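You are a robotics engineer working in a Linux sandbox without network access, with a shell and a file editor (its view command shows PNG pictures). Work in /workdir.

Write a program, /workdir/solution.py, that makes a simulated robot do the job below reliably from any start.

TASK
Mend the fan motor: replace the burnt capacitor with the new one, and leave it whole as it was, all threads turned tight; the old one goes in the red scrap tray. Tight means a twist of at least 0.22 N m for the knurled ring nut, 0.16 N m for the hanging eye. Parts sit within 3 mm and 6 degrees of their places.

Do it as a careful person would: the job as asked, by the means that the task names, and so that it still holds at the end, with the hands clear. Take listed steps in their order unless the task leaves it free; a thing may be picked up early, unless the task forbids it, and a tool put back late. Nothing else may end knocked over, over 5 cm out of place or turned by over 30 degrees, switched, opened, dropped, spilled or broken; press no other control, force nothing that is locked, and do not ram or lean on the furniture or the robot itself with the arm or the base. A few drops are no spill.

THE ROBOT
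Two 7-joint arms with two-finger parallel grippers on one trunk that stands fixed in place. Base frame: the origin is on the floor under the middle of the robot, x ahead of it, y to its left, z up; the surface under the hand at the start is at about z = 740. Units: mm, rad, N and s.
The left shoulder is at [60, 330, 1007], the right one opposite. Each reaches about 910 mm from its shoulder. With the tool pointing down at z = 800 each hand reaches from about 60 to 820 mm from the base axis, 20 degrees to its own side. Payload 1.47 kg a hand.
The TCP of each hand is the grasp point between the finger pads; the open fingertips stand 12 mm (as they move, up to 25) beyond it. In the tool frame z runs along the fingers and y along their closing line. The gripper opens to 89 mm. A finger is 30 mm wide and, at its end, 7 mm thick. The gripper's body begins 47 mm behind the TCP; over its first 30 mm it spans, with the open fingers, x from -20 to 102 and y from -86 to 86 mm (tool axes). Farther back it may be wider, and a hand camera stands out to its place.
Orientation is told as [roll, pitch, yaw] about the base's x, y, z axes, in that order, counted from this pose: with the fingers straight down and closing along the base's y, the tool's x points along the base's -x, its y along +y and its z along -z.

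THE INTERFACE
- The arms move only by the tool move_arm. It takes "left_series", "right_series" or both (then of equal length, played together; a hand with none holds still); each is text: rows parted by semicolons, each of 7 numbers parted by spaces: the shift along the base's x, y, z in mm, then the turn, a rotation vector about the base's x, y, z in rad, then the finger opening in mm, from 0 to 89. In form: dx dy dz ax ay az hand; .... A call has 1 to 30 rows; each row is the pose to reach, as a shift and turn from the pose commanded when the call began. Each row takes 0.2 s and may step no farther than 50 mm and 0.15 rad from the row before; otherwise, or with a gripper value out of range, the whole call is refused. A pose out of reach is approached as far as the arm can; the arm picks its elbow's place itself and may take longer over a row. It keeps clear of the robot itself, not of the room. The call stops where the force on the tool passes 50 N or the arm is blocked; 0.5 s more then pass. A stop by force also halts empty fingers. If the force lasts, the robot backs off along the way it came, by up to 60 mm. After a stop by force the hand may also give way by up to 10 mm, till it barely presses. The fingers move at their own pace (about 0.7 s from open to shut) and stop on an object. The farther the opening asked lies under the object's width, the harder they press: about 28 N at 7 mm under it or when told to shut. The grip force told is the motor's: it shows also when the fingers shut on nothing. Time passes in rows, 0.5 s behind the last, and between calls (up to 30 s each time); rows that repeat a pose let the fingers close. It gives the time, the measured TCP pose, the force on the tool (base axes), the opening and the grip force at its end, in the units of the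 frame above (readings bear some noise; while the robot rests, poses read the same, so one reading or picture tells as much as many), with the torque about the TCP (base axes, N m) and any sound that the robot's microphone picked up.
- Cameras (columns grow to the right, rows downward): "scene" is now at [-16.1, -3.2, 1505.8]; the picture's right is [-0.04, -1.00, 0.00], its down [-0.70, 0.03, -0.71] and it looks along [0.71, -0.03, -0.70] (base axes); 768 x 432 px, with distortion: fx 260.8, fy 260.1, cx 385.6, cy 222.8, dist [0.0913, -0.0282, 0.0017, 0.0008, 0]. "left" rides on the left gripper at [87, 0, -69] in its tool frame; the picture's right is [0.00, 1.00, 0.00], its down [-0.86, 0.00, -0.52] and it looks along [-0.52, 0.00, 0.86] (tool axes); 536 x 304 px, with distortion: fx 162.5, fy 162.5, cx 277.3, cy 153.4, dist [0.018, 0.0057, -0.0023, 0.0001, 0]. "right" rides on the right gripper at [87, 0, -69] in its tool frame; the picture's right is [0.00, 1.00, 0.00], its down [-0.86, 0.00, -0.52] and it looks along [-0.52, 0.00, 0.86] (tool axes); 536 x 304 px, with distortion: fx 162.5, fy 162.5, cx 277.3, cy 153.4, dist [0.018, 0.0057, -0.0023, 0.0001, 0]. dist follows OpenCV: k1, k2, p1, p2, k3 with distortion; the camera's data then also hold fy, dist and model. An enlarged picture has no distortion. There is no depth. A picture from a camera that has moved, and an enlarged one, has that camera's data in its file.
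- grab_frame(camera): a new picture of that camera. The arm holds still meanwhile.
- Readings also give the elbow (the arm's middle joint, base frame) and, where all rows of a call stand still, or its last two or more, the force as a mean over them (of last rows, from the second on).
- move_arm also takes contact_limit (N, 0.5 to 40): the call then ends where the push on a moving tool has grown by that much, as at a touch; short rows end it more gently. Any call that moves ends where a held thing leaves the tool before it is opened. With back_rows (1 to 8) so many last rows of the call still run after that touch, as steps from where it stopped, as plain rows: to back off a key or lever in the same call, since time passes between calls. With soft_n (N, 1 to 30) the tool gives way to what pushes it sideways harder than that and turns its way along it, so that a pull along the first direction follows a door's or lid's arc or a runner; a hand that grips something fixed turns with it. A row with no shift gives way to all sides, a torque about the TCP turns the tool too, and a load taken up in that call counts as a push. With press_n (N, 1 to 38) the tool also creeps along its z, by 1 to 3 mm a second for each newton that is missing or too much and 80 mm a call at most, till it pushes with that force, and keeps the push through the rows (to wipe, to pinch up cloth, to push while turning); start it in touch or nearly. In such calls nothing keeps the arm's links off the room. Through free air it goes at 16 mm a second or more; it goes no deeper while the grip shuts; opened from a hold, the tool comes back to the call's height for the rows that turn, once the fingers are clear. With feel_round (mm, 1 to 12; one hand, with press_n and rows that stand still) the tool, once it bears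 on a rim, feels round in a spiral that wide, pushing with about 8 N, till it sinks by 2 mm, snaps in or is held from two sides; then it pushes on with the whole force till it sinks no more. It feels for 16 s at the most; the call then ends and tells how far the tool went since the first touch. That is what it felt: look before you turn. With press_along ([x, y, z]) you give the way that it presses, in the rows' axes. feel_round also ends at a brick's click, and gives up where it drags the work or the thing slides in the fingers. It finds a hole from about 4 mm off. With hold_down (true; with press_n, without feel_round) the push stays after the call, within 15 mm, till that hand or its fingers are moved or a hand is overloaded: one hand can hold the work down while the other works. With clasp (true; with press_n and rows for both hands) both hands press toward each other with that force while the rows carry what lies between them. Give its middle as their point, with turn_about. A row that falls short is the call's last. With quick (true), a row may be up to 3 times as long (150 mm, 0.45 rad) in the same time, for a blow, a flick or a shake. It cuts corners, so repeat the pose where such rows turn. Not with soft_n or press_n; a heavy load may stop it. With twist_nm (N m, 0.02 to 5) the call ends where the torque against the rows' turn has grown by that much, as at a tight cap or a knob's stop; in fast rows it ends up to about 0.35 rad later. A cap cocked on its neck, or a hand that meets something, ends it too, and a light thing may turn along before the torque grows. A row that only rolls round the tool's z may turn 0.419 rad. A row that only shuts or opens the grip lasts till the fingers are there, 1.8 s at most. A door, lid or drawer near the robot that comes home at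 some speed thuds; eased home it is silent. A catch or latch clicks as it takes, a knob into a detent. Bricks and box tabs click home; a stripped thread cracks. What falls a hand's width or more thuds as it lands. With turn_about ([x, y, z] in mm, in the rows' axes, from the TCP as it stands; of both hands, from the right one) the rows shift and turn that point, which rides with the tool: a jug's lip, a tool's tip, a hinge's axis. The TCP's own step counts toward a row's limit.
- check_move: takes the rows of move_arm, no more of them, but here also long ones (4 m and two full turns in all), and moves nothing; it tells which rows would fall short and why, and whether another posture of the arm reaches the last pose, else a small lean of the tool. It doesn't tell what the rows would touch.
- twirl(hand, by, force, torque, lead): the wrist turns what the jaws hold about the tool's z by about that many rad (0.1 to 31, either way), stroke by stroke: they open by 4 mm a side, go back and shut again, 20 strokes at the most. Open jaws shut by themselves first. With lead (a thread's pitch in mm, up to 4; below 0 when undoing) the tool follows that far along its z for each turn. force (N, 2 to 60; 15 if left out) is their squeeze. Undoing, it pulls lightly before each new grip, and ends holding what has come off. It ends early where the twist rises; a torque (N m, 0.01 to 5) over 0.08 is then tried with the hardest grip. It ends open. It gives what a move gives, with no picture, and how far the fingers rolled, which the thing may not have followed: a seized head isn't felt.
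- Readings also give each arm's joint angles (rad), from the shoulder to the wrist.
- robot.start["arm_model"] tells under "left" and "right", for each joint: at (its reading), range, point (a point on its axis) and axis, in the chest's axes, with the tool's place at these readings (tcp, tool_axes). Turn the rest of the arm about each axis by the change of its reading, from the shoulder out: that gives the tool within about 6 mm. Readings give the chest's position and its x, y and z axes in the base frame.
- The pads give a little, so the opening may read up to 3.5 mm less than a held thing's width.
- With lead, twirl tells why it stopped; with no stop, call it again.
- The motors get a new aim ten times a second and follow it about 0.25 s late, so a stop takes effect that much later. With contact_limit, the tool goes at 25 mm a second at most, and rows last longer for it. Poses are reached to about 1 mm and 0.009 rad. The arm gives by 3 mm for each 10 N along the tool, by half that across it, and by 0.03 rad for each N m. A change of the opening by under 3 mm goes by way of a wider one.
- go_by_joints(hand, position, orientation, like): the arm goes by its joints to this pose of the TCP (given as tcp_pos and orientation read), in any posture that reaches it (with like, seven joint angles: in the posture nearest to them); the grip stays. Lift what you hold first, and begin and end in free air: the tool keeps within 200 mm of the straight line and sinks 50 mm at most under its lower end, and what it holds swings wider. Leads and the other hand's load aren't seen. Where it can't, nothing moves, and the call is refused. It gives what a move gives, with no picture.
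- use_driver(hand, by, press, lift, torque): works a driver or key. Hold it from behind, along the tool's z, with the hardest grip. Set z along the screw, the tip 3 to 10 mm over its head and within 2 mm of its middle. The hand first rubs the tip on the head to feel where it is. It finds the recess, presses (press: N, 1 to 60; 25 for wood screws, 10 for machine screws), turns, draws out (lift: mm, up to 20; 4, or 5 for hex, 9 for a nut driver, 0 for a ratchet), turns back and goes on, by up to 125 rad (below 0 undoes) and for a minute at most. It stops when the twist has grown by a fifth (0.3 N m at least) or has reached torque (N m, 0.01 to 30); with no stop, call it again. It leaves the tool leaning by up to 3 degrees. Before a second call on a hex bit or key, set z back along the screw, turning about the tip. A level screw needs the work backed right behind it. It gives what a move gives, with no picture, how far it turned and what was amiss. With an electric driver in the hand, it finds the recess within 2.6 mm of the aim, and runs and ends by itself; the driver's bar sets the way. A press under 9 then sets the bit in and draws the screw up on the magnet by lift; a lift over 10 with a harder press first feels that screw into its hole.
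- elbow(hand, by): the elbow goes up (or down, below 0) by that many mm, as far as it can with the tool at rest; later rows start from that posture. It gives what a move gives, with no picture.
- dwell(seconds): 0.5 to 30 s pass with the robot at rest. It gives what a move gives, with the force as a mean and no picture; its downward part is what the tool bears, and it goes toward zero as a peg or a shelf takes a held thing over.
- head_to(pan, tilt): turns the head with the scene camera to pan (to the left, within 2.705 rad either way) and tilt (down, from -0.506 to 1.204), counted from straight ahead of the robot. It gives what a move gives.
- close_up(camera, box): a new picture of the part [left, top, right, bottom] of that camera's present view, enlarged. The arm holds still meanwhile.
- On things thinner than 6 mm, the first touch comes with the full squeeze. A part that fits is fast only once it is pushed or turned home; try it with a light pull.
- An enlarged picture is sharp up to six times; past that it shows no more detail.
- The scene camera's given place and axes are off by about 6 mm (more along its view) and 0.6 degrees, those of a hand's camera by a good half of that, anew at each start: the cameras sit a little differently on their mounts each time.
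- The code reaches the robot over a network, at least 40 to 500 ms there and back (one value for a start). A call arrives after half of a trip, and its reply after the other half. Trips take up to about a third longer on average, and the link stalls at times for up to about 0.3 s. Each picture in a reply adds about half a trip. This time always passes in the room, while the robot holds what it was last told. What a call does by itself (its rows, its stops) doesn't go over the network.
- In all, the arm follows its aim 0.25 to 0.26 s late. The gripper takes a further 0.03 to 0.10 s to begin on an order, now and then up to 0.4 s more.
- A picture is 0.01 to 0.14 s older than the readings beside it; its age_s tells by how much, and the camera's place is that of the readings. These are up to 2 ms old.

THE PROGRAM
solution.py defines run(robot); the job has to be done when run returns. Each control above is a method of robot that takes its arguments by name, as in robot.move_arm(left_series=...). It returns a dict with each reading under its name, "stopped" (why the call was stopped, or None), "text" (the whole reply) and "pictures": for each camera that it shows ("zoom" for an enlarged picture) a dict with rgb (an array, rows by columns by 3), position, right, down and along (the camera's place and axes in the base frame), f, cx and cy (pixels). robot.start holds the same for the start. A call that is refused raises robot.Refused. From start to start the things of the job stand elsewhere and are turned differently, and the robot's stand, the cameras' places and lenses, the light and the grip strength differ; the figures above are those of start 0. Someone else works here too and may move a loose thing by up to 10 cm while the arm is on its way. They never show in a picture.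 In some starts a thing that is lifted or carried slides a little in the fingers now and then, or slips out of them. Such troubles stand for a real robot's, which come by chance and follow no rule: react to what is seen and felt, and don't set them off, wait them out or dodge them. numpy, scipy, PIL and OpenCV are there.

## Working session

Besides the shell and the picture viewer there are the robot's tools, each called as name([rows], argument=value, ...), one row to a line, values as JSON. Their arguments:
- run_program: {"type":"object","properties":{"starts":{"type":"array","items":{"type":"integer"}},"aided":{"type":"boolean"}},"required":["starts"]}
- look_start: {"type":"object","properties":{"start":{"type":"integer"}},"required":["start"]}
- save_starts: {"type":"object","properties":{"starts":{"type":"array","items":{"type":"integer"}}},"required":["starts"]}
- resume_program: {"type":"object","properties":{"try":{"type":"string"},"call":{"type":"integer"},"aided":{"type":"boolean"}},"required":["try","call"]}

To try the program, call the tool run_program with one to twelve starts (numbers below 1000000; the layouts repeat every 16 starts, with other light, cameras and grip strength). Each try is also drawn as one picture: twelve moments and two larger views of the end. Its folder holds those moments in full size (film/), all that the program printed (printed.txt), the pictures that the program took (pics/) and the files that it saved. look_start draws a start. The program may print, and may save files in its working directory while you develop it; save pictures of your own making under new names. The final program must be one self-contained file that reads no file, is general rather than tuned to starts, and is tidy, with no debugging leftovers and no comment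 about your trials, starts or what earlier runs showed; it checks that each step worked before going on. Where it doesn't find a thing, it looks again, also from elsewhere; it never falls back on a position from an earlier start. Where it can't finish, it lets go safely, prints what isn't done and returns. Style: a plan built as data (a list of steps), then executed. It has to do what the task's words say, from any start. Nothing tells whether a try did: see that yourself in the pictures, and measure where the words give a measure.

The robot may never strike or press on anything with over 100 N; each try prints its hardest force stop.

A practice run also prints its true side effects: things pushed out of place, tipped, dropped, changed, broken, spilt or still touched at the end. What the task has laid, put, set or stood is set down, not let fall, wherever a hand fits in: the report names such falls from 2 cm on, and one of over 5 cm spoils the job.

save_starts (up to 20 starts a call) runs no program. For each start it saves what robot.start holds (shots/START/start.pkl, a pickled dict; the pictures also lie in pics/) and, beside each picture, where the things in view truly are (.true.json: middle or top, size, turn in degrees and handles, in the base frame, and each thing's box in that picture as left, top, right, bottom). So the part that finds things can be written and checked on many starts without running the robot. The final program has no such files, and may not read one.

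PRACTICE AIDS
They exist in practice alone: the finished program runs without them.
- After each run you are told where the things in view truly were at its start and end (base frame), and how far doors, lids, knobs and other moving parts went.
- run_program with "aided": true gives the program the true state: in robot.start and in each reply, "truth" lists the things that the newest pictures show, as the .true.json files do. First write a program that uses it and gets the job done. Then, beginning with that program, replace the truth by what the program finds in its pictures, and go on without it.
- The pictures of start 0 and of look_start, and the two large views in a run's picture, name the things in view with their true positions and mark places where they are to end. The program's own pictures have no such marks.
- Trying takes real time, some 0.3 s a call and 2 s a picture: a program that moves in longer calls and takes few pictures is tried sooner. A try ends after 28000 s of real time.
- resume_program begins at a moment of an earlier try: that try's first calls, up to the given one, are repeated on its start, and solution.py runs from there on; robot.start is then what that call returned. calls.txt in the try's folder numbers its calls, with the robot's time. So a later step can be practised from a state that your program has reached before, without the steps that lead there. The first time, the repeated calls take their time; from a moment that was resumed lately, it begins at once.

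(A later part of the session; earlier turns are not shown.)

```bash
cd /workdir && sed -n 1100,1720p solution.py | head -c 29000
```

```text
        return None

    def looks_on_motor(self, part, place, yaw):
        """Close pictures of a place on the motor; each further pair is taken from other sides."""
        return filter(None, (self.look_at(part, place, [self.left], yaw + swing) for swing in (0.0, 0.8, 2.4)))

    def inspect(self, part, place, hand=None, yaw=None):
        """Looks closely for a part near a place and notes how it rests; tells whether it is there."""
        known = self.bench.poses.get(part)
        for _ in range(3):
            matcher = self.look_at(part, place, [hand] if hand else self.hands, yaw)
            if not matcher:
                return False
            match = matcher.fit_resting([[*place[:2], height] for height in self.bench.supports(part, place)], known)
            if not matcher.convinces(match):
                return False
            before, place = place, match.pose.carry(part.middle)
            if level_distance(before, place) < 20:
                break
        self.bench.poses[part] = part.nearest_alike(match.pose, known)
        self.bench.lost.pop(part, None)
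        return True

    def confirm(self, part, hand, yaw=None):
        """Looks whether a part is still in its place, and for it if not."""
        if not self.inspect(part, self.bench.poses[part].carry(part.middle), hand, yaw):
            self.bench.lose(part)
            self.search(part)

    def see_eye(self):
        """Finds which way the eye's ring stands on the shaft."""
        pose = self.bench.poses[EYE]
        for matcher in self.looks_on_motor(EYE, pose.carry(EYE.middle), self.bench.motor.yaw + 0.7):
            match = matcher.fit([pose.spun(k * ROUND) for k in range(12)], 0, SPIN)
            if match.outline > 0.3:
                self.bench.poses[EYE] = match.pose
                return
        raise Trouble("the hanging eye is not to be made out")

    def note_eye(self):
        self.see_eye()
        self.bench.eye_yaw = self.bench.poses[EYE].yaw - self.bench.motor.yaw

    def see_canopy_aslant(self):
        """Finds to which side the canopy leans when it is caught on the shaft's tip."""
        motor = self.bench.motor
        for matcher in self.looks_on_motor(CANOPY, motor.carry(CANOPY_ASLANT.carry(CANOPY.middle) * UP), self.left.pose.yaw):
            match = matcher.fit([motor.spun(k * ROUND / 2) @ CANOPY_ASLANT for k in range(48)], 0)
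            if match.outline > 0.35:
                self.bench.poses[CANOPY] = match.pose
                return
        raise Trouble("the canopy is not to be made out")

    def see_socket(self):
        """Finds on which side of the shaft the clip sits."""
        bench = self.bench
        motors = [bench.motor.spun(k * 2 * math.pi / VENT_COUNT) for k in range(VENT_COUNT)]
        for look in self.looks_on_motor(CANOPY, bench.seat(CANOPY).carry(25 * UP), bench.motor.yaw):
            matcher = Matcher(look.views, CLIP, bench.seat(CLIP).pos)
            matches = [matcher.judge(motor @ bench.motor.inverse() @ bench.seat(CLIP)) for motor in motors]
            best = np.argmax([match.score for match in matches])
            if matches[best].fill > 0.4:
                bench.place_motor(motors[best], (CLIP, OLD))
                return
        raise Trouble("the clip is not to be made out")

    # ------------------------------------------------------------ searching

    def look_round(self, place):
        """A wide picture of the table round a place, or None."""
        target = np.array([*place[:2], max(self.bench.terrain(10)[cell_of(place)], self.bench.level + 100)])
        for hand in self.hands:
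            if tool := self.viewpoint(hand, target, 190, hand.pose.yaw):
                self.travel(hand, tool)
                return self.cameras[hand].look()
        return None

    def outlooks(self, place):
        """Pictures of the table: round a place, from the head, from all sides of the motor, and close to the robot."""
        yield self.look_round(place)
        yield self.overview()
        for k in range(6):
            yield self.look_round(self.bench.motor.carry(rot_z(k * math.pi / 3) @ [-170, 0, 0]))
        yield self.look_round(GRID[PLATE].mean(0) + [60, 0])

    def feel_on_shaft(self, part):
        """Feels whether a part is on the shaft, and notes how it rests there."""
        excess = self.touch_top(part, 225 - part.seat[1] - part.height, 4.0)
        if part is CANOPY and excess > 20:
            self.see_canopy_aslant()
        elif -3 < excess < 20:
            self.bench.poses[part] = self.bench.seat(part).shifted(excess * UP)
            if part is EYE:
                self.see_eye()
        return part in self.bench.poses

    def search(self, part):
        """Finds a lost part."""
        bench = self.bench
        if part not in bench.lost:
            return
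        place = bench.lost[part]
        if part in (EYE, NUT, CANOPY) and level_distance(place, bench.motor.pos) < 40 + 1.5 * part.radius:
            if self.feel_on_shaft(part):
                del bench.lost[part]
                return
        if self.inspect(part, np.array([*place[:2], min(bench.supports(part, place))]) + part.middle):
            return
        tried = []
        for view in filter(None, self.outlooks(place)):
            for sighting in bench.sightings(view, part):
                if all(level_distance(sighting, other) > 15 for other in tried):
                    tried.append(sighting)
                    if self.inspect(part, sighting):
                        return
        raise Trouble(f"the {part.name} is nowhere to be seen")


# ---------------------------------------------------------------- picking up and setting down

@dataclass(frozen=True, eq=False)
class Grasp:
    hand: Hand
    tool: Pose            # in the part's frame
    width: float
    opening: float
    tipping: float = 0.0  # the turn about the closing line before the part is set down
    run_in: float = 0.0   # the last of the way, on which the fingers go in lengthwise

    def fits(self, pose, terrain):
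        tool, points = pose @ self.tool, hand_points(self.width, (self.width + self.opening) / 2, self.opening)
        return self.hand.reaches(tool) and overlap(terrain, tool.carry(points)) < -0.5


def plain_grasps(hand, part, pose):
    """The grasps with which an upright part goes on to the motor, the deeper ones first."""
    yaws = sorted(np.arange(0, 2 * math.pi - 0.01, part.period), key=lambda yaw: abs(hand.roll_for(pose.spun(yaw))))
    opening = part.opening if hand.side == "left" else min(part.width + 36, 89)
    return [Grasp(hand, tool_pose((part.grip + less) * UP, yaw), part.width, opening)
            for less in ((0, 5) if part.seat[0] else (0,)) for yaw in yaws]


def level_pinches(part, pose):
    """The pinches of a resting part that have a fairly level closing line: the lower finger's aim, the yaw, the width."""
    for (height, line, width), side in itertools.product(part.pinches, (1, -1)):
        x, y, z = side * pose.axes @ line
        if abs(z) < 0.3:
            yield height * UP - abs(z) * width / 2 * pose.axes[2], math.atan2(-x, y), width


def pinch_grasp(hand, part, pose, pinch, lean, tipping=0.0, deepest=6, skew=0.0):
    """The grasp whose pads cover a pinch best, with the fingertips clear of the table before and after the tipping."""
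    point, yaw, width = pinch
    axes = pose.axes.T @ tool_pose(point, yaw + skew, lean).axes
    aside, depth = (values.ravel() for values in np.mgrid[-12:13, -3:deepest + 1])
    cover = np.minimum(depth, 15 - np.abs(aside)) - 0.01 * np.abs(aside)
    for up, corner in itertools.product((pose.axes[2], turn(-tipping * axes[:, 1]) @ pose.axes[2]), (-15, 15)):
        heights = (point + np.outer(corner - aside, axes[:, 0]) + np.outer(depth, axes[:, 2])) @ up
        cover[heights < (part.points @ up).min() + 1.3] = -math.inf
    best = np.argmax(cover)
    tool = Pose(point - axes @ [aside[best], 0, fingertip(width) - depth[best]], axes)
    return Grasp(hand, tool, width, min(width + (22 if hand.side == "left" else 36) + 30 * abs(skew), 89), tipping)


def tipping_grasps(hand, part, pose):
    """The grasps by which a toppled part can be turned upright, or else on to its side."""
    grasps = []
    for pinch in sorted(level_pinches(part, pose), key=lambda pinch: round(abs(pose.axes[:, 2] @ rot_z(pinch[1]) @ Y), 1)):
        x, y, z = pose.axes[:, 2] @ rot_z(pinch[1])
        angle = math.atan2(-x, z) % (2 * math.pi)
        if abs(y) < 0.3 and 0.1 < angle < 3.6:
            tipping = min(angle, 1.7) if angle < 2.7 else math.pi / 2
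            grasps.append(pinch_grasp(hand, part, pose, pinch, -min(tipping, 0.6), tipping))
    return grasps


def any_grasps(hands, part, pose):
    """The grasps by which a part can be taken to a better place. A flat part turns to suit fingers that close askew."""
    floor = (part.points @ pose.axes[2]).min()
    choices = itertools.product((0.0, 0.2, -0.2, 0.4, -0.4, 0.6, -0.6), (0.0, 0.3, -0.3, 0.55, -0.55), (6, 1), hands)
    for lean, skew, deepest, hand in sorted(choices, key=lambda choice: abs(choice[0]) + abs(choice[1])):
        for pinch in level_pinches(part, pose):
            if (pinch[2] < 20 or not skew) and (pinch[0] @ pose.axes[2] > floor + 4 or not lean):
                yield (grasp := pinch_grasp(hand, part, pose, pinch, lean, deepest=deepest, skew=skew))
                if hand.side == "left" and not skew:
                    yield replace(grasp, opening=grasp.width + 9)


def is_overturned(part, pose):
    return part is CANOPY and pose.axes[2, 2] < 0.3


def tilt_of(pose):
    """How far a part is tilted, and toward which of its own sides."""
    x, y, z = pose.axes[2]
    return math.atan2(math.hypot(x, y), z), math.atan2(-y, -x)


def collar_grasp(hand, pose):
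    """The grasp from under its bell by which the canopy, lying on its side, is tipped till it sinks on to its rim."""
    tilt, yaw = tilt_of(pose)
    tool = tool_pose(74 * UP, yaw, -1.5) @ upright((3 - fingertip(CANOPY.width)) * UP)
    return Grasp(hand, tool, CANOPY.width, 70, 0.65 - tilt, 45)


def rim_grasps(hands, pose):
    """The grasps by which the overturned canopy is laid on its side in a better place."""
    tilt, yaw = tilt_of(pose)
    for hand, swing, side in itertools.product(hands, SWINGS if tilt > 2.9 else [0.0], (-58, 58)):
        tool = tool_pose(13 * UP, yaw + swing, 0.4 - math.pi) @ upright([0, side, -fingertip(RIM)])
        yield Grasp(hand, tool, RIM, 36, CANOPY_ON_SIDE - tilt)


class Handler(Finder):
    """Picks parts up and sets them down."""

    def close_on(self, hand, part, width):
        opening = hand.grip
        hand.set_grip(0.0)
        if not width - 4.5 < hand.opening < width + 1.7:
            self.bench.lose(part)
            hand.set_grip(opening)
            raise Trouble(f"the fingers missed the {part.name}")
        hold = hand.pose.inverse() @ self.bench.poses.pop(part)
        hand.load, hand.load_width = part, width
        hand.hold = hold if width == RIM else hold.shifted(-hold.carry(part.middle) * Y)  # the fingers centre it
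        hand.snapped = False

    def let_go(self, hand, pose, opening):
        part, hand.load = hand.load, None
        self.bench.poses[part] = pose
        hand.set_grip(opening)

    def pick(self, part, grasp):
        hand, tool = grasp.hand, self.bench.poses[part] @ grasp.tool
        hand.grip = grasp.opening
        self.come_down(hand, tool @ upright(-grasp.run_in * UP), part)
        if grasp.run_in:
            hand.go(tool, step=3, contact_limit=8)
        self.close_on(hand, part, grasp.width)
        hand.shift(22 * UP, step=8)

    def set_down(self, hand, pose):
        """Lowers the held part till it rests, and lets it go."""
        part, tool = hand.load, pose @ hand.hold.inverse()
        self.travel(hand, tool.shifted(25 * UP))
        if not hand.lower(hand.pos[2] - tool.pos[2] + 12):
            raise Trouble(f"the {part.name} found nothing to rest on")
        error = hand.pos - tool.pos
        self.let_go(hand, pose.shifted(error * [1, 1, 0]), hand.load_width + 12)
        hand.shift(45 * UP, step=15)
        if abs(error[2]) > 5:
            self.confirm(part, hand)

    def useful_grasps(self, part, pose, taker):
        """The grasps that bring a part into the taker's hand as it is needed, or nearer to that."""
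        if pose.stands:
            return plain_grasps(taker, part, pose)
        if part is OLD:
            return [pinch_grasp(taker, part, pose, pinch, 0.0) for pinch in level_pinches(part, pose)]
        return [collar_grasp(taker, pose)] if is_overturned(part, pose) else tipping_grasps(taker, part, pose)

    def choose_grasp(self, part, taker, hands):
        """A grasp for one of the hands, or None; and whether it is the one that the taker needs."""
        pose = self.bench.poses[part]
        useful = self.useful_grasps(part, pose, taker) if taker in hands else []
        others = rim_grasps(hands, pose) if is_overturned(part, pose) else any_grasps(hands, part, pose)
        for grasps, margins in ((useful, (12, 4)), (others, (12, 4, 0))):
            for terrain, grasp in itertools.product((self.bench.terrain(margin, [part]) for margin in margins), grasps):
                if grasp.fits(pose, terrain):
                    return grasp, grasps is useful and not grasp.tipping
        return None, False

    def spot_for(self, hand, taker, tipping):
        """A pose on the table for the held part, from which the taker can go on."""
        part, terrain = hand.load, self.bench.terrain(15)
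        axes = turn(tipping * hand.pose.axes[:, 1]) @ hand.pose.axes @ hand.hold.axes
        if axes[2, 2] > 0.99:
            axes = rot_z(Pose(hand.pos, axes).yaw)
        placing = Grasp(hand, hand.hold.inverse(), hand.load_width, hand.load_width + 12)
        least_roll = 1.0 if tipping > 0.8 else 0.0
        for room, grasps in ((50, self.useful_grasps(part, Pose(hand.pos, axes), taker)), (20, [])):
            spots = [spot for spot in self.bench.spots(part.radius + room)
                     if all(280 < level_distance(spot, arm.shoulder) < 630 for arm in (hand, taker))]
            for spot, swing in itertools.product(sorted(spots, key=lambda spot: level_distance(spot, hand.pos)), SWINGS):
                pose = part.resting(rot_z(swing) @ axes, spot)
                if least_roll <= abs(hand.roll_for(pose @ placing.tool)) < 2.3 and placing.fits(pose.shifted(5 * UP), terrain):
                    if not grasps or any(abs(taker.roll_for(pose @ g.tool)) < 2.2 and g.fits(pose, terrain) for g in grasps):
                        return pose
        raise Trouble(f"there is no room for the {part.name}")

    def park(self, hand, taker, tipping=0.0):
        self.set_down(hand, self.spot_for(hand, taker, tipping))

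    def drag(self, part):
        """Draws a part that the fingers cannot get round to a free place, with the fingertips pressed on it."""
        bench, pose = self.bench, self.bench.poses[part]
        top = np.array([*pose.carry(part.pinches[0][0] * UP)[:2], pose.carry(part.points)[:, 2].max()])
        spots = [bench.poses[TRAY].pos] if bench.in_tray(part) else bench.spots(part.radius + 30)
        way = (min(spots, key=lambda spot: level_distance(spot, top)) - top) * [1, 1, 0]
        bench.lose(part)
        terrain, lengthwise = bench.terrain(4), math.atan2(-pose.axes[0, 2], pose.axes[1, 2])
        yaws = sorted(lengthwise + np.array(SWINGS), key=lambda yaw: abs(math.sin(yaw - lengthwise)))
        for ahead, lean, yaw, hand in itertools.product((0, 8), (0.0, 0.3, -0.3), yaws, self.hands):
            tool = tool_pose(top + ahead * unit(way), yaw, lean) @ upright(-fingertip(0) * UP)
            if all(Grasp(hand, tool, 0, 0).fits(upright(shift), terrain) for shift in (-5 * UP, way)):
                hand.grip = 0.0
                self.travel(hand, tool.shifted(20 * UP))
                hand.lower(20 + top[2] - bench.level)
                hand.stay(6, press_n=6, press_along=[0, 0, -1])
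                hand.shift(way, step=4, press_n=6, press_along=[0, 0, -1], soft_n=12)
                bench.lost[part] += (hand.pos - tool.pos) * [1, 1, 0]
                hand.shift(40 * UP, step=15)
                return
        raise Trouble(f"the fingers cannot get at the {part.name}")

    def fetch(self, part, taker):
        """Gets a part into the taker's hand; if need be it is first turned upright or taken to a better place."""
        bench, hands = self.bench, sorted(self.hands, key=lambda hand: hand is not taker)
        for _ in range(8):
            self.search(part)
            grasp, _ = self.choose_grasp(part, taker, hands)
            self.confirm(part, grasp and grasp.hand, grasp and (bench.poses[part] @ grasp.tool).yaw)
            grasp, needed = self.choose_grasp(part, taker, hands)
            if not grasp:
                self.drag(part)
            elif self.working in (self.left, grasp.hand):
                self.pick(part, grasp)
                if needed:
                    return
                self.park(grasp.hand, taker, grasp.tipping)
        raise Trouble(f"the fingers cannot get at the {part.name}")

    def free_hands(self):
        """Sets down what the hands hold; what is fast on the motor is let go there."""
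        for hand in self.hands:
            if part := hand.load:
                if hand.comes_up():
                    self.park(hand, hand)
                else:
                    self.let_go(hand, hand.pose @ hand.hold, hand.load_width + 16)
                    self.bench.lose(part)


# ---------------------------------------------------------------- the work on the motor

LOOSEN, TIGHTEN = 1, -1


class Job(Handler):
    """The left hand does the work on the motor; the right one helps with what is out of its reach."""
    scrapped = False  # whether the burnt capacitor has been laid in the tray; it may also fall into it

    def way_out(self, part):
        inward = unit((self.left.shoulder - self.bench.motor.pos) * [1, 1, 0])
        return [aside * inward + up * UP for aside, up in part.way_out]

    def grip_on_seat(self, part, direction=LOOSEN):
        """Grips a part on the motor, with room for the wrist to roll in a direction."""
        hand, pose = self.left, self.bench.poses[part]
        tools = [tool_pose(pose.pos + part.grip * UP, pose.yaw + yaw) for yaw in np.arange(0, 2 * math.pi - 0.01, part.period)]
        if part.seat[0]:
            tool = min(tools, key=lambda tool: abs(wrap(tool.yaw - self.bench.motor.yaw)))
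        else:
            tools = [tool for tool in tools if direction * hand.roll_for(tool) > -2.2]
            tool = min(tools, key=lambda tool: direction * hand.roll_for(tool))
        hand.grip = part.opening
        self.come_down(hand, tool, part)
        self.close_on(hand, part, part.width)

    def let_go_on_seat(self, part, height=0.0):
        foot = self.bench.seat(part).pos + height * UP
        self.let_go(self.left, upright(foot, (self.left.pose @ self.left.hold).yaw), part.opening)

    def regrip(self, part, height, direction):
        """Opens, rolls back as far as the wrist allows and grips the threaded part again."""
        hand = self.left
        self.let_go_on_seat(part, height)
        back = -direction * part.period * math.floor((direction * hand.wrist_roll + ROLL_LIMIT + 0.1) / part.period)
        tool = tool_pose(self.bench.poses[part].pos + part.grip * UP, hand.pose.yaw + back)
        hand.roll(back)
        hand.settle(tool, tries=2)
        self.close_on(hand, part, part.width)

    # ------------------------------------------------------------ taking apart

    def unscrew(self, part, height):
        hand = self.left
        for _ in range(16):
            angle = ROLL_LIMIT - hand.wrist_roll
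            rise = part.pitch * angle / (2 * math.pi)
            hand.roll(angle, rise, soft_n=2)
            height += rise
            if hand.comes_up():
                return
            self.regrip(part, height, LOOSEN)
        raise Trouble(f"the {part.name} does not come off its thread")

    def lift_out(self, part):
        hand = self.left
        seated = self.bench.seat(part).pos - hand.pose.axes @ hand.hold.pos
        for offset in self.way_out(part):
            if seated[2] + offset[2] > hand.pos[2] and not hand.go(Pose(seated + offset, hand.pose.axes), step=10):
                hand.stay(4)
                raise Trouble(f"the {part.name} does not come off")

    def take_off(self, part):
        height = self.bench.poses[part].pos[2] - self.bench.seat(part).pos[2]
        self.grip_on_seat(part)
        if part.pitch:
            self.unscrew(part, height)
        else:
            self.left.shift(9 * UP, step=1.5)
        self.lift_out(part)

    def put_aside(self, part):
        """Takes a part off the motor and stands it on the table."""
        bench = self.bench
        self.search(part)
        if bench.on_seat(part):
            self.take_off(part)
        elif bench.poses[part].carry(part.points)[:, 2].min() > bench.level + 5:
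            self.fetch(part, self.left)
        else:
            return
        self.park(self.left, self.left)

    def tray_place(self, hand, hold, axes):
        """A pose in the tray for the burnt capacitor, held in a way, or None; and how far the hand has to lean for it."""
        tray, terrain = self.bench.poses[TRAY], self.bench.terrain(8, [OLD])
        placing = Grasp(hand, hold.inverse(), OLD.width, OLD.width + 12)
        inward = unit((hand.shoulder - tray.pos) * [1, 1, 0])
        square = tray.yaw - Pose(tray.pos, axes @ hold.axes.T).yaw
        for lean, nearer, quarter in itertools.product((0.0, 0.2, 0.4), (0, 12), (0, 2, 1, 3)):
            turned_axes = turn(lean * np.cross(UP, inward)) @ rot_z(square + quarter * math.pi / 2) @ axes
            pose = OLD.resting(turned_axes, tray.pos + TRAY_FLOOR * UP + nearer * inward)
            if placing.fits(pose.shifted(2 * UP), terrain) and abs(hand.roll_for(pose @ placing.tool)) < 2.6:
                return pose, lean
        return None, math.inf

    def scrap(self):
        """Lays the burnt capacitor in the tray and looks that it is there."""
        bench = self.bench
        self.search(TRAY)
        self.search(OLD)
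        hand = min(self.hands, key=lambda hand: self.tray_place(hand, tool_pose(OLD.grip * UP, 0).inverse(), np.eye(3))[1])
        if not bench.in_tray(OLD) or not self.scrapped and self.choose_grasp(OLD, hand, self.hands)[0]:
            if bench.on_seat(OLD):
                self.take_off(OLD)
                if hand is not self.left:
                    self.park(self.left, hand)
            if not hand.load:
                self.fetch(OLD, hand)
            self.confirm(TRAY, hand)
            pose, _ = self.tray_place(hand, hand.hold, hand.pose.axes @ hand.hold.axes)
            if not pose:
                raise Trouble("the scrap tray is out of reach")
            self.set_down(hand, pose)
            self.scrapped = True
        self.confirm(TRAY, self.working)
        self.confirm(OLD, self.working)
        if not bench.in_tray(OLD):
            bench.lose(TRAY)
            raise Trouble("the burnt capacitor is not in the tray")

    # ------------------------------------------------------------ putting together

    def bring_over(self, part):
        """Brings the held part over its seat; gives the tool's pose for the part seated."""
        hand, seat = self.left, self.bench.seat(part)
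        spins = sorted(np.arange(0, 2 * math.pi - 0.01, part.period), key=lambda spin: abs(wrap(spin)))
        goals = [seat.spun(spin) @ hand.hold.inverse() for spin in spins]
        if part.pitch:
            goal = max((goal for goal in goals if hand.roll_for(goal) < 2.1), key=hand.roll_for)
        elif part.seat[0]:
            goal = min(goals, key=lambda goal: abs(wrap(goal.yaw - seat.yaw)))
        else:
            goal = next(goal for goal in goals if -3.0 < hand.roll_for(goal) < 2.5)
        first, *others = [goal.shifted(offset) for offset in self.way_out(part)[::-1]]
        self.travel(hand, first)
        for tool in others:
            hand.go(tool, step=6, contact_limit=5)
        return goal

    def sink_in(self, part, goal):
        """Lowers the held part on to its seat, or to the start of its thread; tells whether it got there."""
        hand, end = self.left, goal.pos[2] + part.thread

        def is_down():
            return hand.snapped or hand.pos[2] < end + 3.5
        hand.settle(goal.shifted(self.way_out(part)[0]), within=0.8)
        if not hand.lower(hand.pos[2] - end - 12):
            hand.settle(goal.shifted((part.thread + 12) * UP), within=0.4, tries=7)
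            hand.lower(16)
        for aside in (0.6, -0.6, 1.2, -1.2, 0.0):
            if part is CLIP and not is_down():  # one of its legs stands on the socket's edge
                hand.settle(goal.shifted((hand.pos[2] - end + 4) * UP + aside * goal.axes[:, 1]), within=0.4, tries=7)
                hand.lower(hand.pos[2] - end + 4)
        for _ in range(4):
            height = hand.pos[2]
            hand.stay(10, press_n=part.push, soft_n=3)
            if is_down():
                return True
            if hand.pos[2] > height - 3:
                break
        if part is CANOPY and hand.pos[2] < end + 12:  # it may have slid in the fingers; a touch on its top will tell
            return True
        hand.stay(3, press_n=max(part.push, 8), feel_round=5)
        return is_down() or "held from two sides" in (hand.stopped or "")

    def offer(self, part):
        goal = self.bring_over(part)
        if self.left.stopped or not self.sink_in(part, goal):
            self.lift_out(part)
            raise Trouble(f"the {part.name} does not go into its place")

    def push_home(self, part):
        """Lets go and presses on the part; tells whether it is home."""
        if self.left.load:
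            self.let_go_on_seat(part)
        return abs(self.touch_top(part, 15, part.push)) < 2.5 and (self.left.snapped or part is CANOPY)

    def run_down(self, part):
        """Turns a part down its thread till the twist rises; tells whether it then stands on its seat."""
        hand = self.left
        for _ in range(3):
            if not hand.load:
                self.grip_on_seat(part, TIGHTEN)
            for _ in range(12):
                hand.roll(-ROLL_LIMIT - hand.wrist_roll, step=0.3, press_n=4, soft_n=2, twist_nm=0.1)
                if hand.stopped:
                    break
                self.regrip(part, 1.5, TIGHTEN)
            caught = bool(hand.stopped)
            self.let_go_on_seat(part, 1.0)
            if not caught:
                break
            if abs(self.touch_top(part, 22, 4.0)) < 2.5:
                return True
        return False

    def tighten(self, part):
        """Turns a part on in small steps till the twist has twice been well over what is asked, or once far over it.

        As long as the twist allows, the eye goes on till its ring stands as it did.
        """
        hand, twists = self.left, [0.0, 0.0]
        self.grip_on_seat(part, TIGHTEN)
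        for _ in range(24):
            hand.roll(-0.05, rest=3)
            twists = sorted([*twists, hand.twist])[-2:]
            short = part is EYE and 0.06 < ((hand.pose @ hand.hold).yaw - self.bench.seat(EYE).yaw) % EYE.period < 0.3
            if twists[0] > part.tight + 0.08 and not short or twists[1] > part.tight + 0.2:
                break
        self.let_go_on_seat(part)
        hand.shift(25 * UP, step=10)
        if np.mean(twists) < part.tight + 0.04:
            raise Trouble(f"the {part.name} is not tight")

    def mount(self, part):
        """Puts a part in its place on the motor and makes it fast."""
        self.search(part)
        if not self.bench.on_seat(part):
            self.fetch(part, self.left)
            self.offer(part)
        if not (self.run_down(part) if part.pitch else self.push_home(part)):
            self.bench.lose(part)
            self.put_aside(part)
            if part is NUT:  # it looks the same from both ends, but takes the thread from one only
                self.bench.poses[part] = self.bench.poses[part] @ part.half_turn(Y)
            raise Trouble(f"the {part.name} did not go home")
        if part.pitch:
            self.tighten(part)


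# ---------------------------------------------------------------- the plan

PLAN = [
    ("chart the table", Job.survey),
    ("measure the motor", Job.measure_motor),
    ("note how the hanging eye stands", Job.note_eye),
    ("find the new capacitor", Job.search, NEW),
    ("find the scrap tray", Job.search, TRAY),
    ("unscrew the hanging eye", Job.put_aside, EYE),
    ("unscrew the ring nut", Job.put_aside, NUT),
    ("lift off the canopy", Job.put_aside, CANOPY),
    ("find the socket", Job.see_socket),
    ("pull off the clip", Job.put_aside, CLIP),
    ("lay the burnt capacitor in the scrap tray", Job.scrap),
    ("plug 
```

```bash
cd /workdir && sed -n 1555,1720p solution.py; sed -n 845,875p solution.py; sed -n 735,783p solution.py
```

```text
            if not pose:
                raise Trouble("the scrap tray is out of reach")
            self.set_down(hand, pose)
            self.scrapped = True
        self.confirm(TRAY, self.working)
        self.confirm(OLD, self.working)
        if not bench.in_tray(OLD):
            bench.lose(TRAY)
            raise Trouble("the burnt capacitor is not in the tray")

    # ------------------------------------------------------------ putting together

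    def bring_over(self, part):
        """Brings the held part over its seat; gives the tool's pose for the part seated."""
        hand, seat = self.left, self.bench.seat(part)
        spins = sorted(np.arange(0, 2 * math.pi - 0.01, part.period), key=lambda spin: abs(wrap(spin)))
        goals = [seat.spun(spin) @ hand.hold.inverse() for spin in spins]
        if part.pitch:
            goal = max((goal for goal in goals if hand.roll_for(goal) < 2.1), key=hand.roll_for)
        elif part.seat[0]:
            goal = min(goals, key=lambda goal: abs(wrap(goal.yaw - seat.yaw)))
        else:
            goal = next(goal for goal in goals if -3.0 < hand.roll_for(goal) < 2.5)
        first, *others = [goal.shifted(offset) for offset in self.way_out(part)[::-1]]
        self.travel(hand, first)
        for tool in others:
            hand.go(tool, step=6, contact_limit=5)
        return goal

    def sink_in(self, part, goal):
        """Lowers the held part on to its seat, or to the start of its thread; tells whether it got there."""
        hand, end = self.left, goal.pos[2] + part.thread

        def is_down():
            return hand.snapped or hand.pos[2] < end + 3.5
        hand.settle(goal.shifted(self.way_out(part)[0]), within=0.8)
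        if not hand.lower(hand.pos[2] - end - 12):
            hand.settle(goal.shifted((part.thread + 12) * UP), within=0.4, tries=7)
            hand.lower(16)
        for aside in (0.6, -0.6, 1.2, -1.2, 0.0):
            if part is CLIP and not is_down():  # one of its legs stands on the socket's edge
                hand.settle(goal.shifted((hand.pos[2] - end + 4) * UP + aside * goal.axes[:, 1]), within=0.4, tries=7)
                hand.lower(hand.pos[2] - end + 4)
        for _ in range(4):
            height = hand.pos[2]
            hand.stay(10, press_n=part.push, soft_n=3)
            if is_down():
                return True
            if hand.pos[2] > height - 3:
                break
        if part is CANOPY and hand.pos[2] < end + 12:  # it may have slid in the fingers; a touch on its top will tell
            return True
        hand.stay(3, press_n=max(part.push, 8), feel_round=5)
        return is_down() or "held from two sides" in (hand.stopped or "")

    def offer(self, part):
        goal = self.bring_over(part)
        if self.left.stopped or not self.sink_in(part, goal):
            self.lift_out(part)
            raise Trouble(f"the {part.name} does not go into its place")

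    def push_home(self, part):
        """Lets go and presses on the part; tells whether it is home."""
        if self.left.load:
            self.let_go_on_seat(part)
        return abs(self.touch_top(part, 15, part.push)) < 2.5 and (self.left.snapped or part is CANOPY)

    def run_down(self, part):
        """Turns a part down its thread till the twist rises; tells whether it then stands on its seat."""
        hand = self.left
        for _ in range(3):
            if not hand.load:
                self.grip_on_seat(part, TIGHTEN)
            for _ in range(12):
                hand.roll(-ROLL_LIMIT - hand.wrist_roll, step=0.3, press_n=4, soft_n=2, twist_nm=0.1)
                if hand.stopped:
                    break
                self.regrip(part, 1.5, TIGHTEN)
            caught = bool(hand.stopped)
            self.let_go_on_seat(part, 1.0)
            if not caught:
                break
            if abs(self.touch_top(part, 22, 4.0)) < 2.5:
                return True
        return False

    def tighten(self, part):
        """Turns a part on in small steps till the twist has twice been well over what is asked, or once far over it.

        As long as the twist allows, the eye goes on till its ring stands as it did.
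        """
        hand, twists = self.left, [0.0, 0.0]
        self.grip_on_seat(part, TIGHTEN)
        for _ in range(24):
            hand.roll(-0.05, rest=3)
            twists = sorted([*twists, hand.twist])[-2:]
            short = part is EYE and 0.06 < ((hand.pose @ hand.hold).yaw - self.bench.seat(EYE).yaw) % EYE.period < 0.3
            if twists[0] > part.tight + 0.08 and not short or twists[1] > part.tight + 0.2:
                break
        self.let_go_on_seat(part)
        hand.shift(25 * UP, step=10)
        if np.mean(twists) < part.tight + 0.04:
            raise Trouble(f"the {part.name} is not tight")

    def mount(self, part):
        """Puts a part in its place on the motor and makes it fast."""
        self.search(part)
        if not self.bench.on_seat(part):
            self.fetch(part, self.left)
            self.offer(part)
        if not (self.run_down(part) if part.pitch else self.push_home(part)):
            self.bench.lose(part)
            self.put_aside(part)
            if part is NUT:  # it looks the same from both ends, but takes the thread from one only
                self.bench.poses[part] = self.bench.poses[part] @ part.half_turn(Y)
            raise Trouble(f"the {part.name} did not go home")
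        if part.pitch:
            self.tighten(part)


# ---------------------------------------------------------------- the plan

PLAN = [
    ("chart the table", Job.survey),
    ("measure the motor", Job.measure_motor),
    ("note how the hanging eye stands", Job.note_eye),
    ("find the new capacitor", Job.search, NEW),
    ("find the scrap tray", Job.search, TRAY),
    ("unscrew the hanging eye", Job.put_aside, EYE),
    ("unscrew the ring nut", Job.put_aside, NUT),
    ("lift off the canopy", Job.put_aside, CANOPY),
    ("find the socket", Job.see_socket),
    ("pull off the clip", Job.put_aside, CLIP),
    ("lay the burnt capacitor in the scrap tray", Job.scrap),
    ("plug in the new capacitor", Job.mount, NEW),
    ("push on the clip", Job.mount, CLIP),
    ("put on the canopy", Job.mount, CANOPY),
    ("screw on the ring nut and tighten it", Job.mount, NUT),
    ("screw on the hanging eye and tighten it", Job.mount, EYE),
    ("take the hands clear", Job.rest),
]
ATTEMPTS = 7


def carry_out(job, action, *arguments):
    """Tries a step, each time from the state that the last trouble left; tells whether it is done."""
    for _ in range(ATTEMPTS):
        try:
            job.free_hands()
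            action(job, *arguments)
            return True
        except Exception as trouble:  # whatever it is, the hands have to get the chance to let go safely
            print(f"Trouble: {trouble}.")
            if isinstance(trouble, Dropped):
                job.bench.lose(trouble.part, trouble.pose)
    return False


def run(robot):
    job = Job(robot)
    for index, (_, action, *arguments) in enumerate(PLAN):
        if not carry_out(job, action, *arguments):
            carry_out(job, Job.rest)
            print("Not done: " + "; ".join(name for name, *_ in PLAN[index:-1]) + ".")
            return
    print("The fan motor is mended.")
        if likeness.max() < 0.08:
            raise Trouble("the motor is not in sight")
        self.place_motor(upright(self.cells()[likeness == likeness.max()][0]))
        outline = self.motor.carry(turned((150, 0), (120, 62), (80, 120), (35, 215)))
        behind_motor = relief([view.on_level(view.project(outline), self.level)]) > 0
        paper = widened(view.sample(view.tint("cream") + view.tint("white"), self.cells()) > 0.5, 4) > 0
        paper &= GRID[..., 0] > 350  # what is white and nearer than that is the robot's own shoulder
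        behind_leaflet = hull(patches(paper & self.top & ~self.free & ~behind_motor, 16) > 60 ** 2)
        self.leaflet = np.minimum(LEAFLET_SLOPE * CELL * np.cumsum(behind_leaflet, axis=0), LEAFLET_HEIGHT)

    def place_motor(self, pose, parts=(EYE, NUT, CANOPY, CLIP, OLD)):
        self.motor, self.level = pose, pose.pos[2]
        self.poses.update({part: self.seat(part) for part in parts})

    def lose(self, part, pose=None):
        """Notes that a part is no longer where it was thought to be."""
        self.lost[part] = self.poses.pop(part, pose).carry(part.middle)

    def seat(self, part):
        return self.motor @ upright([part.seat[0], 0.0, part.seat[1]], self.eye_yaw if part is EYE else 0.0)

    def on_seat(self, part):
        """Whether a part stands in its place on the motor, be it home or loose."""
        local = self.seat(part).inverse() @ self.poses.get(part, upright([0, 0, 0]))
        return np.hypot(*local.pos[:2]) < 6 and -4 < local.pos[2] < 22 and local.axes[2, 2] > 0.96

    def in_tray(self, part):
        local = self.poses[TRAY].inverse() @ self.poses.get(part, upright([0, 0, 0]))
        return (np.abs(local.carry(part.middle)) < [45, 60, 30]).all()

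    def terrain(self, margin, skip=()):
        def moved(x):
            shift, swing = np.split(x @ moves * 2.5 / evidence[0].scale, 2)
            return Pose(middle + shift + turn(swing) @ (pose.pos - middle), turn(swing) @ pose.axes)
        simplex = np.vstack([np.zeros(len(moves)), np.eye(len(moves))]) - 1 / (len(moves) + 1)
        best = minimize(lambda x: 0.001 * x @ x - self.judge(moved(x), evidence).score, simplex[0], method="Nelder-Mead",
                        options=dict(initial_simplex=simplex, xatol=0.08, fatol=1.0, maxfev=15 * len(moves) ** 2))
        return self.judge(moved(best.x), evidence)

    def fit(self, guesses, reach, moves=ON_TABLE):
        """The best match, from coarse to fine, starting from several guesses."""
        def best(matches, count):
            return sorted(matches, key=lambda match: -match.score)[:count]
        guesses = [self.coarse[0].slide(guess, reach) if reach else guess for guess in guesses]
        matches = best((self.judge(guess, self.coarse) for guess in guesses), 6)
        matches = best((self.climb(match.pose, moves, self.coarse) for match in matches), 3)
        return best((self.climb(match.pose, moves, self.fine) for match in matches), 1)[0]

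    def fit_resting(self, places, known):
        """The best match of the part resting near one of the places: upright, toppled, or else leaning on something.

        A single picture tells poorly on which side and how high a part lies, so what is known of that then holds.
        """
        guesses = [pose for place in places for pose in self.part.ways_to_rest(np.array(place))]
        if known and len(self.views) == 1:
            guesses = [pose for pose in guesses if self.part.rests_alike(pose, known)] or guesses
        by_side = {}
        for pose in guesses:
            by_side.setdefault(tuple(pose.axes[2].round(2)), []).append(pose)
        matches = [self.fit(group, 35) for group in by_side.values()]
        best = max(matches, key=lambda match: match.score)
        match = best if best.beats(matches[0], 0.1) else matches[0]
        if len(self.views) > 1 and (len(places) > 1 or not self.convinces(match)):
            leaning = self.climb(match.pose, FREE, self.fine)
            match = leaning if leaning.beats(match, 0.2) else match
        return self.read_markings(match) if self.part is NEW else match

    def read_markings(self, match):
        """Of the four poses that give the new capacitor the same silhouette, the one that its markings bear out."""
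        poses = [match.pose, *(match.pose @ self.part.half_turn(axis) for axis in (X, Y, UP))]
        return self.judge(max(poses, key=lambda pose: sum(evidence.markings(pose) for evidence in self.fine)))


# ---------------------------------------------------------------- the bench

CELL = 4.0
GRID = np.stack(np.meshgrid(np.arange(100, 1200, CELL), np.arange(-760, 860, CELL), indexing="ij"), -1)
PLATE = (GRID[..., 0] < 230) & (np.abs(GRID[..., 1]) < 220)  # between the arms, level with the table: parts can roll on to it
```

```bash
cd /workdir && sed -n 1,36p solution.py; sed -n 68,294p solution.py
```

```text
"""Replaces the burnt capacitor of a fan motor and puts the motor together again.

The plan at the end of the file lists the steps. Units are mm, rad and N, in the robot's base frame.
"""
import itertools
import math
from dataclasses import dataclass, replace
from functools import cache, cached_property

import cv2
import numpy as np
from scipy.optimize import least_squares, minimize
from scipy.spatial.transform import Rotation

X, Y, UP = np.eye(3)
TOOL_DOWN = np.diag([-1.0, 1.0, -1.0])
ROUND = math.pi / 12
SWINGS = sorted(np.arange(-6, 6) * 2 * ROUND, key=abs)
ROLL_LIMIT = 2.75  # of the wrist, to either side
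ARM_LENGTH = 643.0  # from the shoulder to the wrist, nearly stretched


class Trouble(Exception):
    """A step did not work out."""


class Dropped(Trouble):
    """A part has left the fingers."""

    def __init__(self, part, pose):
        super().__init__(f"the {part.name} slipped out of the fingers")
        self.part, self.pose = part, pose


# ---------------------------------------------------------------- geometry



@dataclass(frozen=True, eq=False)
class Pose:
    """A place with three axes (the columns of a rotation matrix)."""
    pos: np.ndarray
    axes: np.ndarray

    def __matmul__(self, other):
        return Pose(self.carry(other.pos), self.axes @ other.axes)

    def inverse(self):
        return Pose(-self.axes.T @ self.pos, self.axes.T)

    def carry(self, points):
        return np.asarray(points, float) @ self.axes.T + self.pos

    def shifted(self, delta):
        return Pose(self.pos + delta, self.axes)

    def spun(self, angle):
        return Pose(self.pos, rot_z(angle) @ self.axes)

    @property
    def yaw(self):
        return math.atan2(-self.axes[0, 1], self.axes[1, 1])

    @property
    def stands(self):
        return self.axes[2, 2] > 0.99


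def upright(pos, yaw=0.0):
    return Pose(np.array(pos, float), rot_z(yaw))


def tool_pose(pos, yaw, lean=0.0):
    """The tool pointing down, turned by yaw; a positive lean raises the camera side."""
    return Pose(np.array(pos, float), rot_z(yaw) @ rot_y(lean) @ TOOL_DOWN)


# ---------------------------------------------------------------- the arms

def fingertip(opening):
    """How far the fingertips stand beyond the TCP at an opening."""
    return float(np.interp(opening, [0, 10, 25, 40, 55, 70, 89], [24.3, 25.2, 25.3, 24.2, 22.1, 18.9, 12.5]))


@cache
def hand_points(*openings):
    """Points on the outline of the fingers, the gripper's body and the wrist, in the tool frame."""
    fingers = [(x, side * (opening / 2 + out), fingertip(opening) - back)
               for opening in openings for x in (-15, -5, 5, 15) for side in (-1, 1)
               for out, back in ((0, 0), (8, 0), (17, 18), (26, 33), (34, 48))]
    body = [(x, y, -47) for x in (-20, 0, 20) for y in np.linspace(-86, 86, 9)]
    camera = [(x, y, z) for x in (40, 60, 80, 102) for y in (-40, -20, 0, 20, 40) for z in (-47, -90)]
    wrist = [(r * math.cos(a), r * math.sin(a), z) for r, z in ((52, -100), (62, -170), (62, -250))
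             for a in np.arange(16) * math.pi / 8]
    return np.array(fingers + body + camera + wrist, float)


class Hand:
    """One arm: its latest readings, its moves and what it holds."""

    def __init__(self, robot, side):
        self.robot, self.side = robot, side
        self.sign = 1.0 if side == "left" else -1.0
        self.shoulder = np.array([60.0, 330.0 * self.sign, 1007.0])
        self.load, self.hold, self.load_width = None, None, 0.0
        self.snapped = False  # whether a catch was heard since the last grip
        self.missed = []      # poses that the arm did not get to
        self.read(robot.start)
        self.grip = min(self.opening, 89.0)

    def read(self, reply):
        side = self.side
        self.pos = np.array(reply[side + "_tcp_pos"], float)
        self.pose = Pose(self.pos, Rotation.from_euler("xyz", reply[side + "_orientation"]).as_matrix() @ TOOL_DOWN)
        self.opening = reply[side + "_opening"]
        self.twist = reply[side + "_ft_torque"][2]
        self.joints = reply[side + "_joint angles"]
        self.wrist_roll = self.sign * self.joints[6]
        self.stopped = reply["stopped"]
        self.snapped |= "snap" in reply["text"]

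    def bearing(self, pos):
        return math.atan2(pos[1] - self.shoulder[1], pos[0] - self.shoulder[0])

    def roll_for(self, pose):
        """The wrist's roll at a pose: 0 with the camera facing away from the shoulder."""
        return wrap(pose.yaw - self.bearing(pose.pos) - math.pi + 0.25 * self.sign) - 0.25 * self.sign

    def swing_to(self, goal):
        """The turn about the vertical that takes the tool to a pose with the wrist within its range."""
        roll = self.wrist_roll + wrap(self.roll_for(self.pose) - self.wrist_roll)
        return self.roll_for(goal) - roll + wrap(self.bearing(goal.pos) - self.bearing(self.pos))

    def stretch_for(self, pose):
        """The distance from the shoulder to the wrist joint at a pose."""
        wrist = pose.carry([0, 0, -247]) - self.shoulder
        along = wrist @ pose.axes[:, 2]
        return math.hypot(along, np.linalg.norm(wrist - along * pose.axes[:, 2]) - 76)

    def reaches(self, pose):
        if any(level_distance(pose.pos, miss.pos) < 40 and np.abs(pose.axes - miss.axes).max() < 0.2 for miss in self.missed):
            return False
        body = pose.carry([0, 0, -60])
        if level_distance(body, self.shoulder) < 175 or level_distance(body, self.shoulder * [1, -1, 1]) < 290:
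            return False
        least = 100 if pose.axes[2, 2] < -0.99 else 210
        return least < self.stretch_for(pose) < ARM_LENGTH - 13 and -3.15 < self.sign * self.roll_for(pose) < 2.6

    def drawn_in(self, pose):
        """A pose, shifted toward the shoulder as far as it lies out of reach."""
        return pose.shifted(max(self.stretch_for(pose) - ARM_LENGTH, 0) * 1.15 * unit((self.shoulder - pose.pos) * [1, 1, 0]))

    def expect(self, goal):
        """Checks that the tool is about at a pose."""
        if np.linalg.norm(goal.pos - self.pos) > 12 or np.abs(goal.axes - self.pose.axes).max() > 0.1:
            self.missed.append(goal)
            raise Trouble(f"the {self.side} hand did not get to its goal")

    def rest_pose(self):
        pos = self.shoulder + [210, 210 * self.sign, 143]
        return tool_pose(pos, self.bearing(pos) + math.pi + np.clip(self.wrist_roll, -2.0, 2.0))

    def outline(self):
        """Points on the hand and on what it holds, in the tool frame."""
        points = hand_points(round(self.opening), round(self.opening if self.load else self.grip))
        return np.vstack([points, self.hold.carry(self.load.points)]) if self.load else points

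    def order(self, control, **arguments):
        try:
            self.read(control(**arguments))
        except self.robot.Refused as refusal:
            raise Trouble(f"a move of the {self.side} arm was refused: {refusal}")

    def play(self, rows, **options):
        text = "; ".join(" ".join(f"{value:.4f}" for value in [*row, self.grip]) for row in rows)
        self.order(self.robot.move_arm, **{self.side + "_series": text}, **options)
        if self.load and self.opening < max(0.5 * self.load_width, self.load_width - 9):
            part, self.load = self.load, None
            self.set_grip(self.load_width + 12)  # the fingers may have shut on something else
            raise Dropped(part, self.pose @ self.hold)

    def stay(self, rows=1, **options):
        self.play([[0.0] * 6] * rows, **options)

    def set_grip(self, opening):
        self.grip = opening
        self.stay()

    def shift(self, delta, step=40.0, **options):
        count = min(max(1, math.ceil(np.linalg.norm(delta) / step)), 30)
        self.play([[*(delta * k / count), 0, 0, 0] for k in range(1, count + 1)], **options)

    def roll(self, angle, rise=0.0, step=0.41, rest=0, **options):
        count = max(1, math.ceil(abs(angle) / step))
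        rows = [[0, 0, rise * k / count, 0, 0, angle * k / count] for k in range(1, count + 1)]
        self.play(rows + rows[-1:] * rest, **options)

    def way_to(self, goal, swing):
        """The straight way to a pose, rolling by about the swing, as a function of 0..1; and the angle turned."""
        start = self.pose
        tilt = turn_between(start.axes[:, 2], goal.axes[:, 2])
        swing += wrap(-turn_vector(start.axes.T @ turn(-tilt) @ goal.axes)[2] - swing)

        def way(t):
            return Pose(start.pos + t * (goal.pos - start.pos), turn(tilt * t) @ start.axes @ rot_z(-swing * t))
        return way, abs(swing) + np.linalg.norm(tilt)

    def go(self, goal, swing=0.0, step=45.0, **options):
        """Moves straight to a pose; tells whether it got there."""
        for _ in range(4):
            way, angle = self.way_to(goal, swing)
            count = max(1, math.ceil(np.linalg.norm(goal.pos - self.pos) / step), math.ceil(angle / 0.14))
            poses = [way(k / count) for k in range(1, min(count, 20 if angle > 2.8 else 30) + 1)]
            self.play([[*(p.pos - self.pos), *turn_vector(p.axes @ self.pose.axes.T)] for p in poses], **options)
            if self.stopped or len(poses) == count and np.linalg.norm(goal.pos - self.pos) < 8:
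                return not self.stopped
            swing *= 1 - len(poses) / count
        return False

    def retire(self):
        """From high up, goes by the joints to the resting place and into the arm's plain posture."""
        rest = self.rest_pose()
        posture = [-self.sign * self.bearing(rest.pos), -0.6, 0.0, 2.0, 0.0, 1.7, self.sign * self.roll_for(rest)]
        self.order(self.robot.go_by_joints, hand=self.side, position=rest.pos.tolist(),
                   orientation=[0.0, 0.0, rest.yaw], like=posture)
        self.expect(rest)

    def unwind(self):
        """The arm can wind itself into a posture that leads nowhere, with the elbow or the wrist turned over."""
        _, pitch, swivel, _, twist, bend, _ = self.joints
        if abs(swivel) > 1.7 or abs(math.sin(pitch) * math.sin(swivel)) > 0.75 or bend < 0 and abs(twist) > 1.3:
            rest = self.rest_pose().pos
            self.go(self.drawn_in(self.pose.shifted((rest[2] - self.pos[2]) * UP)), step=20)
            if self.pos[2] < rest[2] - 70:
                self.go(Pose(rest, self.pose.axes), step=20, contact_limit=10)
            if self.pos[2] < rest[2] - 170:
                raise Trouble(f"the {self.side} arm cannot rise")
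            self.retire()

    def settle(self, goal, within=0.5, tries=3):
        """Takes out the small error that a move leaves."""
        self.expect(goal)
        for _ in range(tries):
            error, twist = goal.pos - self.pos, turn_vector(goal.axes @ self.pose.axes.T)
            if np.abs(error / [1, 1, 1.5]).max() < within and np.abs(twist).max() < 0.012:
                break
            self.play([[*(0.8 * error), *(0.8 * twist)]])

    def lower(self, depth, force=4.0):
        """Goes down till something is felt; tells whether it was."""
        end = self.pos[2] - depth
        self.shift(-depth * UP, step=2.5, contact_limit=force)
        return bool(self.stopped) or self.pos[2] > end + 3

    def comes_up(self):
        """Tries a light pull; tells whether the held part follows."""
        height = self.pos[2]
        self.shift(6 * UP, step=2, contact_limit=6)
        return self.pos[2] > height + 3


# ---------------------------------------------------------------- the things
```

```bash
cd /workdir && sed -n 819,834p solution.py; sed -n 947,1020p solution.py; grep -n "\.lost\|\.lose(" solution.py; ls dev | tail -n +80; ls; cat dev/canopy.sh; cat dev/inject_canopy.py
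```

```text
class Bench:
    """What is known of the table: where it is free, and where the motor, the leaflet and the loose things are."""

    def __init__(self):
        self.level = 740.0
        self.free = self.top = np.zeros(GRID.shape[:2], bool)
        self.leaflet = np.zeros(GRID.shape[:2], np.float32)
        self.motor, self.eye_yaw = None, 0.0
        self.poses = {}  # of the parts that rest somewhere
        self.lost = {}   # the parts to be looked for, each with the point where to look first

    def cells(self, height=0.0):
        return np.dstack([GRID, np.full(GRID.shape[:2], self.level + height)])



class Mover:
    """Takes the hands about over the bench, one at a time."""

    def __init__(self, robot):
        self.robot = robot
        self.hands = self.left, self.right = Hand(robot, "left"), Hand(robot, "right")
        self.bench = Bench()
        self.working = None

    def rest(self):
        """Takes the working hand up and aside."""
        if self.working:
            self.travel(self.working, self.working.rest_pose())
            self.working.retire()
            self.working = None

    def travel(self, hand, goal):
        """Takes a hand to a pose, over whatever stands in the way. Close to things it comes down gently."""
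        if self.working is not hand:
            self.rest()
            self.working = hand
        hand.unwind()
        swing, outline = hand.swing_to(goal), hand.outline()
        way, _ = hand.way_to(goal, swing)
        shares = np.linspace(0, 1, 41)
        lifts = np.maximum(overlap(self.bench.airspace(), np.array([way(t).carry(outline) for t in shares])), 0)
        corners = upper_corners(lifts)
        for before, k in zip([0] + corners, corners):
            if k or lifts[0] > 3:
                hand.go(hand.drawn_in(way(shares[k]).shifted(lifts[k] * UP)), swing * (shares[k] - shares[before]))
                if hand.stopped:
                    hand.stay(4)
                    raise Trouble(f"the {hand.side} hand was stopped on its way")
        if lifts[-1] > 1:
            hand.go(goal, step=5, contact_limit=8)
        hand.expect(goal)

    def come_down(self, hand, tool, part):
        """Brings the open fingers down round a part."""
        top = self.bench.poses[part].carry(part.points)[:, 2].max()
        above = tool.shifted((top + 20 - tool.carry(hand_points(hand.grip))[:, 2].min()) * UP)
        self.travel(hand, above)
        hand.settle(above, within=1.5)
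        if not hand.go(tool, step=5, contact_limit=8) and hand.pos[2] > tool.pos[2] + 2:
            self.bench.lose(part)
            hand.go(above, step=10)
            raise Trouble(f"the fingers met something at the {part.name}")
        hand.settle(tool)

    def touch_top(self, part, reach, force):
        """Feels for a part on its seat with the fingertips and presses on it; tells how far it stands over the seat."""
        hand = self.left
        opening = 0.0 if part is EYE else 8.0 if part.seat[0] else 22.0
        top = self.bench.seat(part).pos + (part.height + fingertip(opening)) * UP
        if level_distance(hand.pos, top) < 5 and hand.pose.axes[2, 2] < -0.999:
            above = tool_pose(top + reach * UP, hand.pose.yaw)
            hand.go(above, step=15)
        else:
            above = tool_pose(top + reach * UP, self.bench.motor.yaw)
            self.travel(hand, above)
        hand.set_grip(opening)
        hand.settle(above, within=1.0)
        excess = -math.inf
        if hand.lower(reach + 9):
            hand.stay(6, press_n=force)
            excess = hand.pos[2] - top[2]
        hand.shift(20 * UP, step=10)
        return excess


# ---------------------------------------------------------------- finding things

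830:        self.lost = {}   # the parts to be looked for, each with the point where to look first
861:        self.lost[part] = self.poses.pop(part, pose).carry(part.middle)
883:        unseen = max((part.height if part is TRAY else 2.6 * part.radius for part in self.lost), default=0.0)
993:            self.bench.lose(part)
1048:            bench.lost[part] = next(iter(bench.sightings(view, part)), bench.motor.pos)
1120:        self.bench.lost.pop(part, None)
1126:            self.bench.lose(part)
1199:        if part not in bench.lost:
1201:        place = bench.lost[part]
1204:                del bench.lost[part]
1320:            self.bench.lose(part)
1400:        bench.lose(part)
1411:                bench.lost[part] += (hand.pos - tool.pos) * [1, 1, 0]
1441:                    self.bench.lose(part)
1562:            bench.lose(TRAY)
1666:            self.bench.lose(part)
1709:                job.bench.lose(trouble.part, trouble.pose)
t_top.py
watch.py
build.sh
dev
pics
runs
shots
solution.py
src
start0
for r in "$@"; do echo $r; grep "FIT canopy\|PICK can\|DRAG\|===== [or]\|PRINT" $r/log.txt | sed 's/levels.*score/s/; s/ERR.*true//; s/cpu.*//; s/, /,/g; s/FIT canopy . views \[[^]]*\]//; s/   # //; s/ s .* f [0-9.]*//; s/tool \[[^]]*\]//; s/PICK canopy//; s/ at \[.*//' | uniq | tr '\n' '|' | sed 's/=====/\n/g; s/  */ /g' | cut -c1-700; echo; done

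# dev only: lets the canopy fall once close to the shaft
_state = dict(rng=None, done=False, job=None)
_play = Hand.play
_init = Job.__init__
def _job_init(self, robot):
    _init(self, robot); _state['job'] = self
    rng = np.random.default_rng(int(abs(sum(robot.start['left_tcp_pos']) * 10 + robot.start['pictures']['scene']['f'] * 100)))
    _state.update(off=rng.uniform(*DROP_RANGE), back=rng.random() < 0.4)
Job.__init__ = _job_init
def _dropping_play(self, rows, **options):
    if self.load is CANOPY and not options and not _state['done'] and ('mount' in LOG.tag) == _state['back']:
        motor = _state['job'].bench.motor.pos
        foot = (self.pose @ self.hold).pos
        fine = [np.array(rows[-1]) * t for t in np.linspace(0, 1, 101)]
        d = np.array([level_distance(foot + r[:3], motor) for r in fine])
        if d.min() < _state['off'] < d.max() and foot[2] + rows[-1][2] / 2 > 880:
            row = fine[int(np.argmin(np.abs(d - _state['off'])))]
            n = max(1, len(rows))
            _play(self, [list(row * k / n) for k in range(1, n + 1)])
            _state['done'] = True
            LOG.say('INJECT canopy at', np.round((self.pose @ self.hold).pos - motor))
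            self.load = None
            self.set_grip(64)
            raise Dropped(CANOPY, self.pose @ self.hold)
    return _play(self, rows, **options)
Hand.play = _dropping_play
DROP_RANGE = (20, 110)
```

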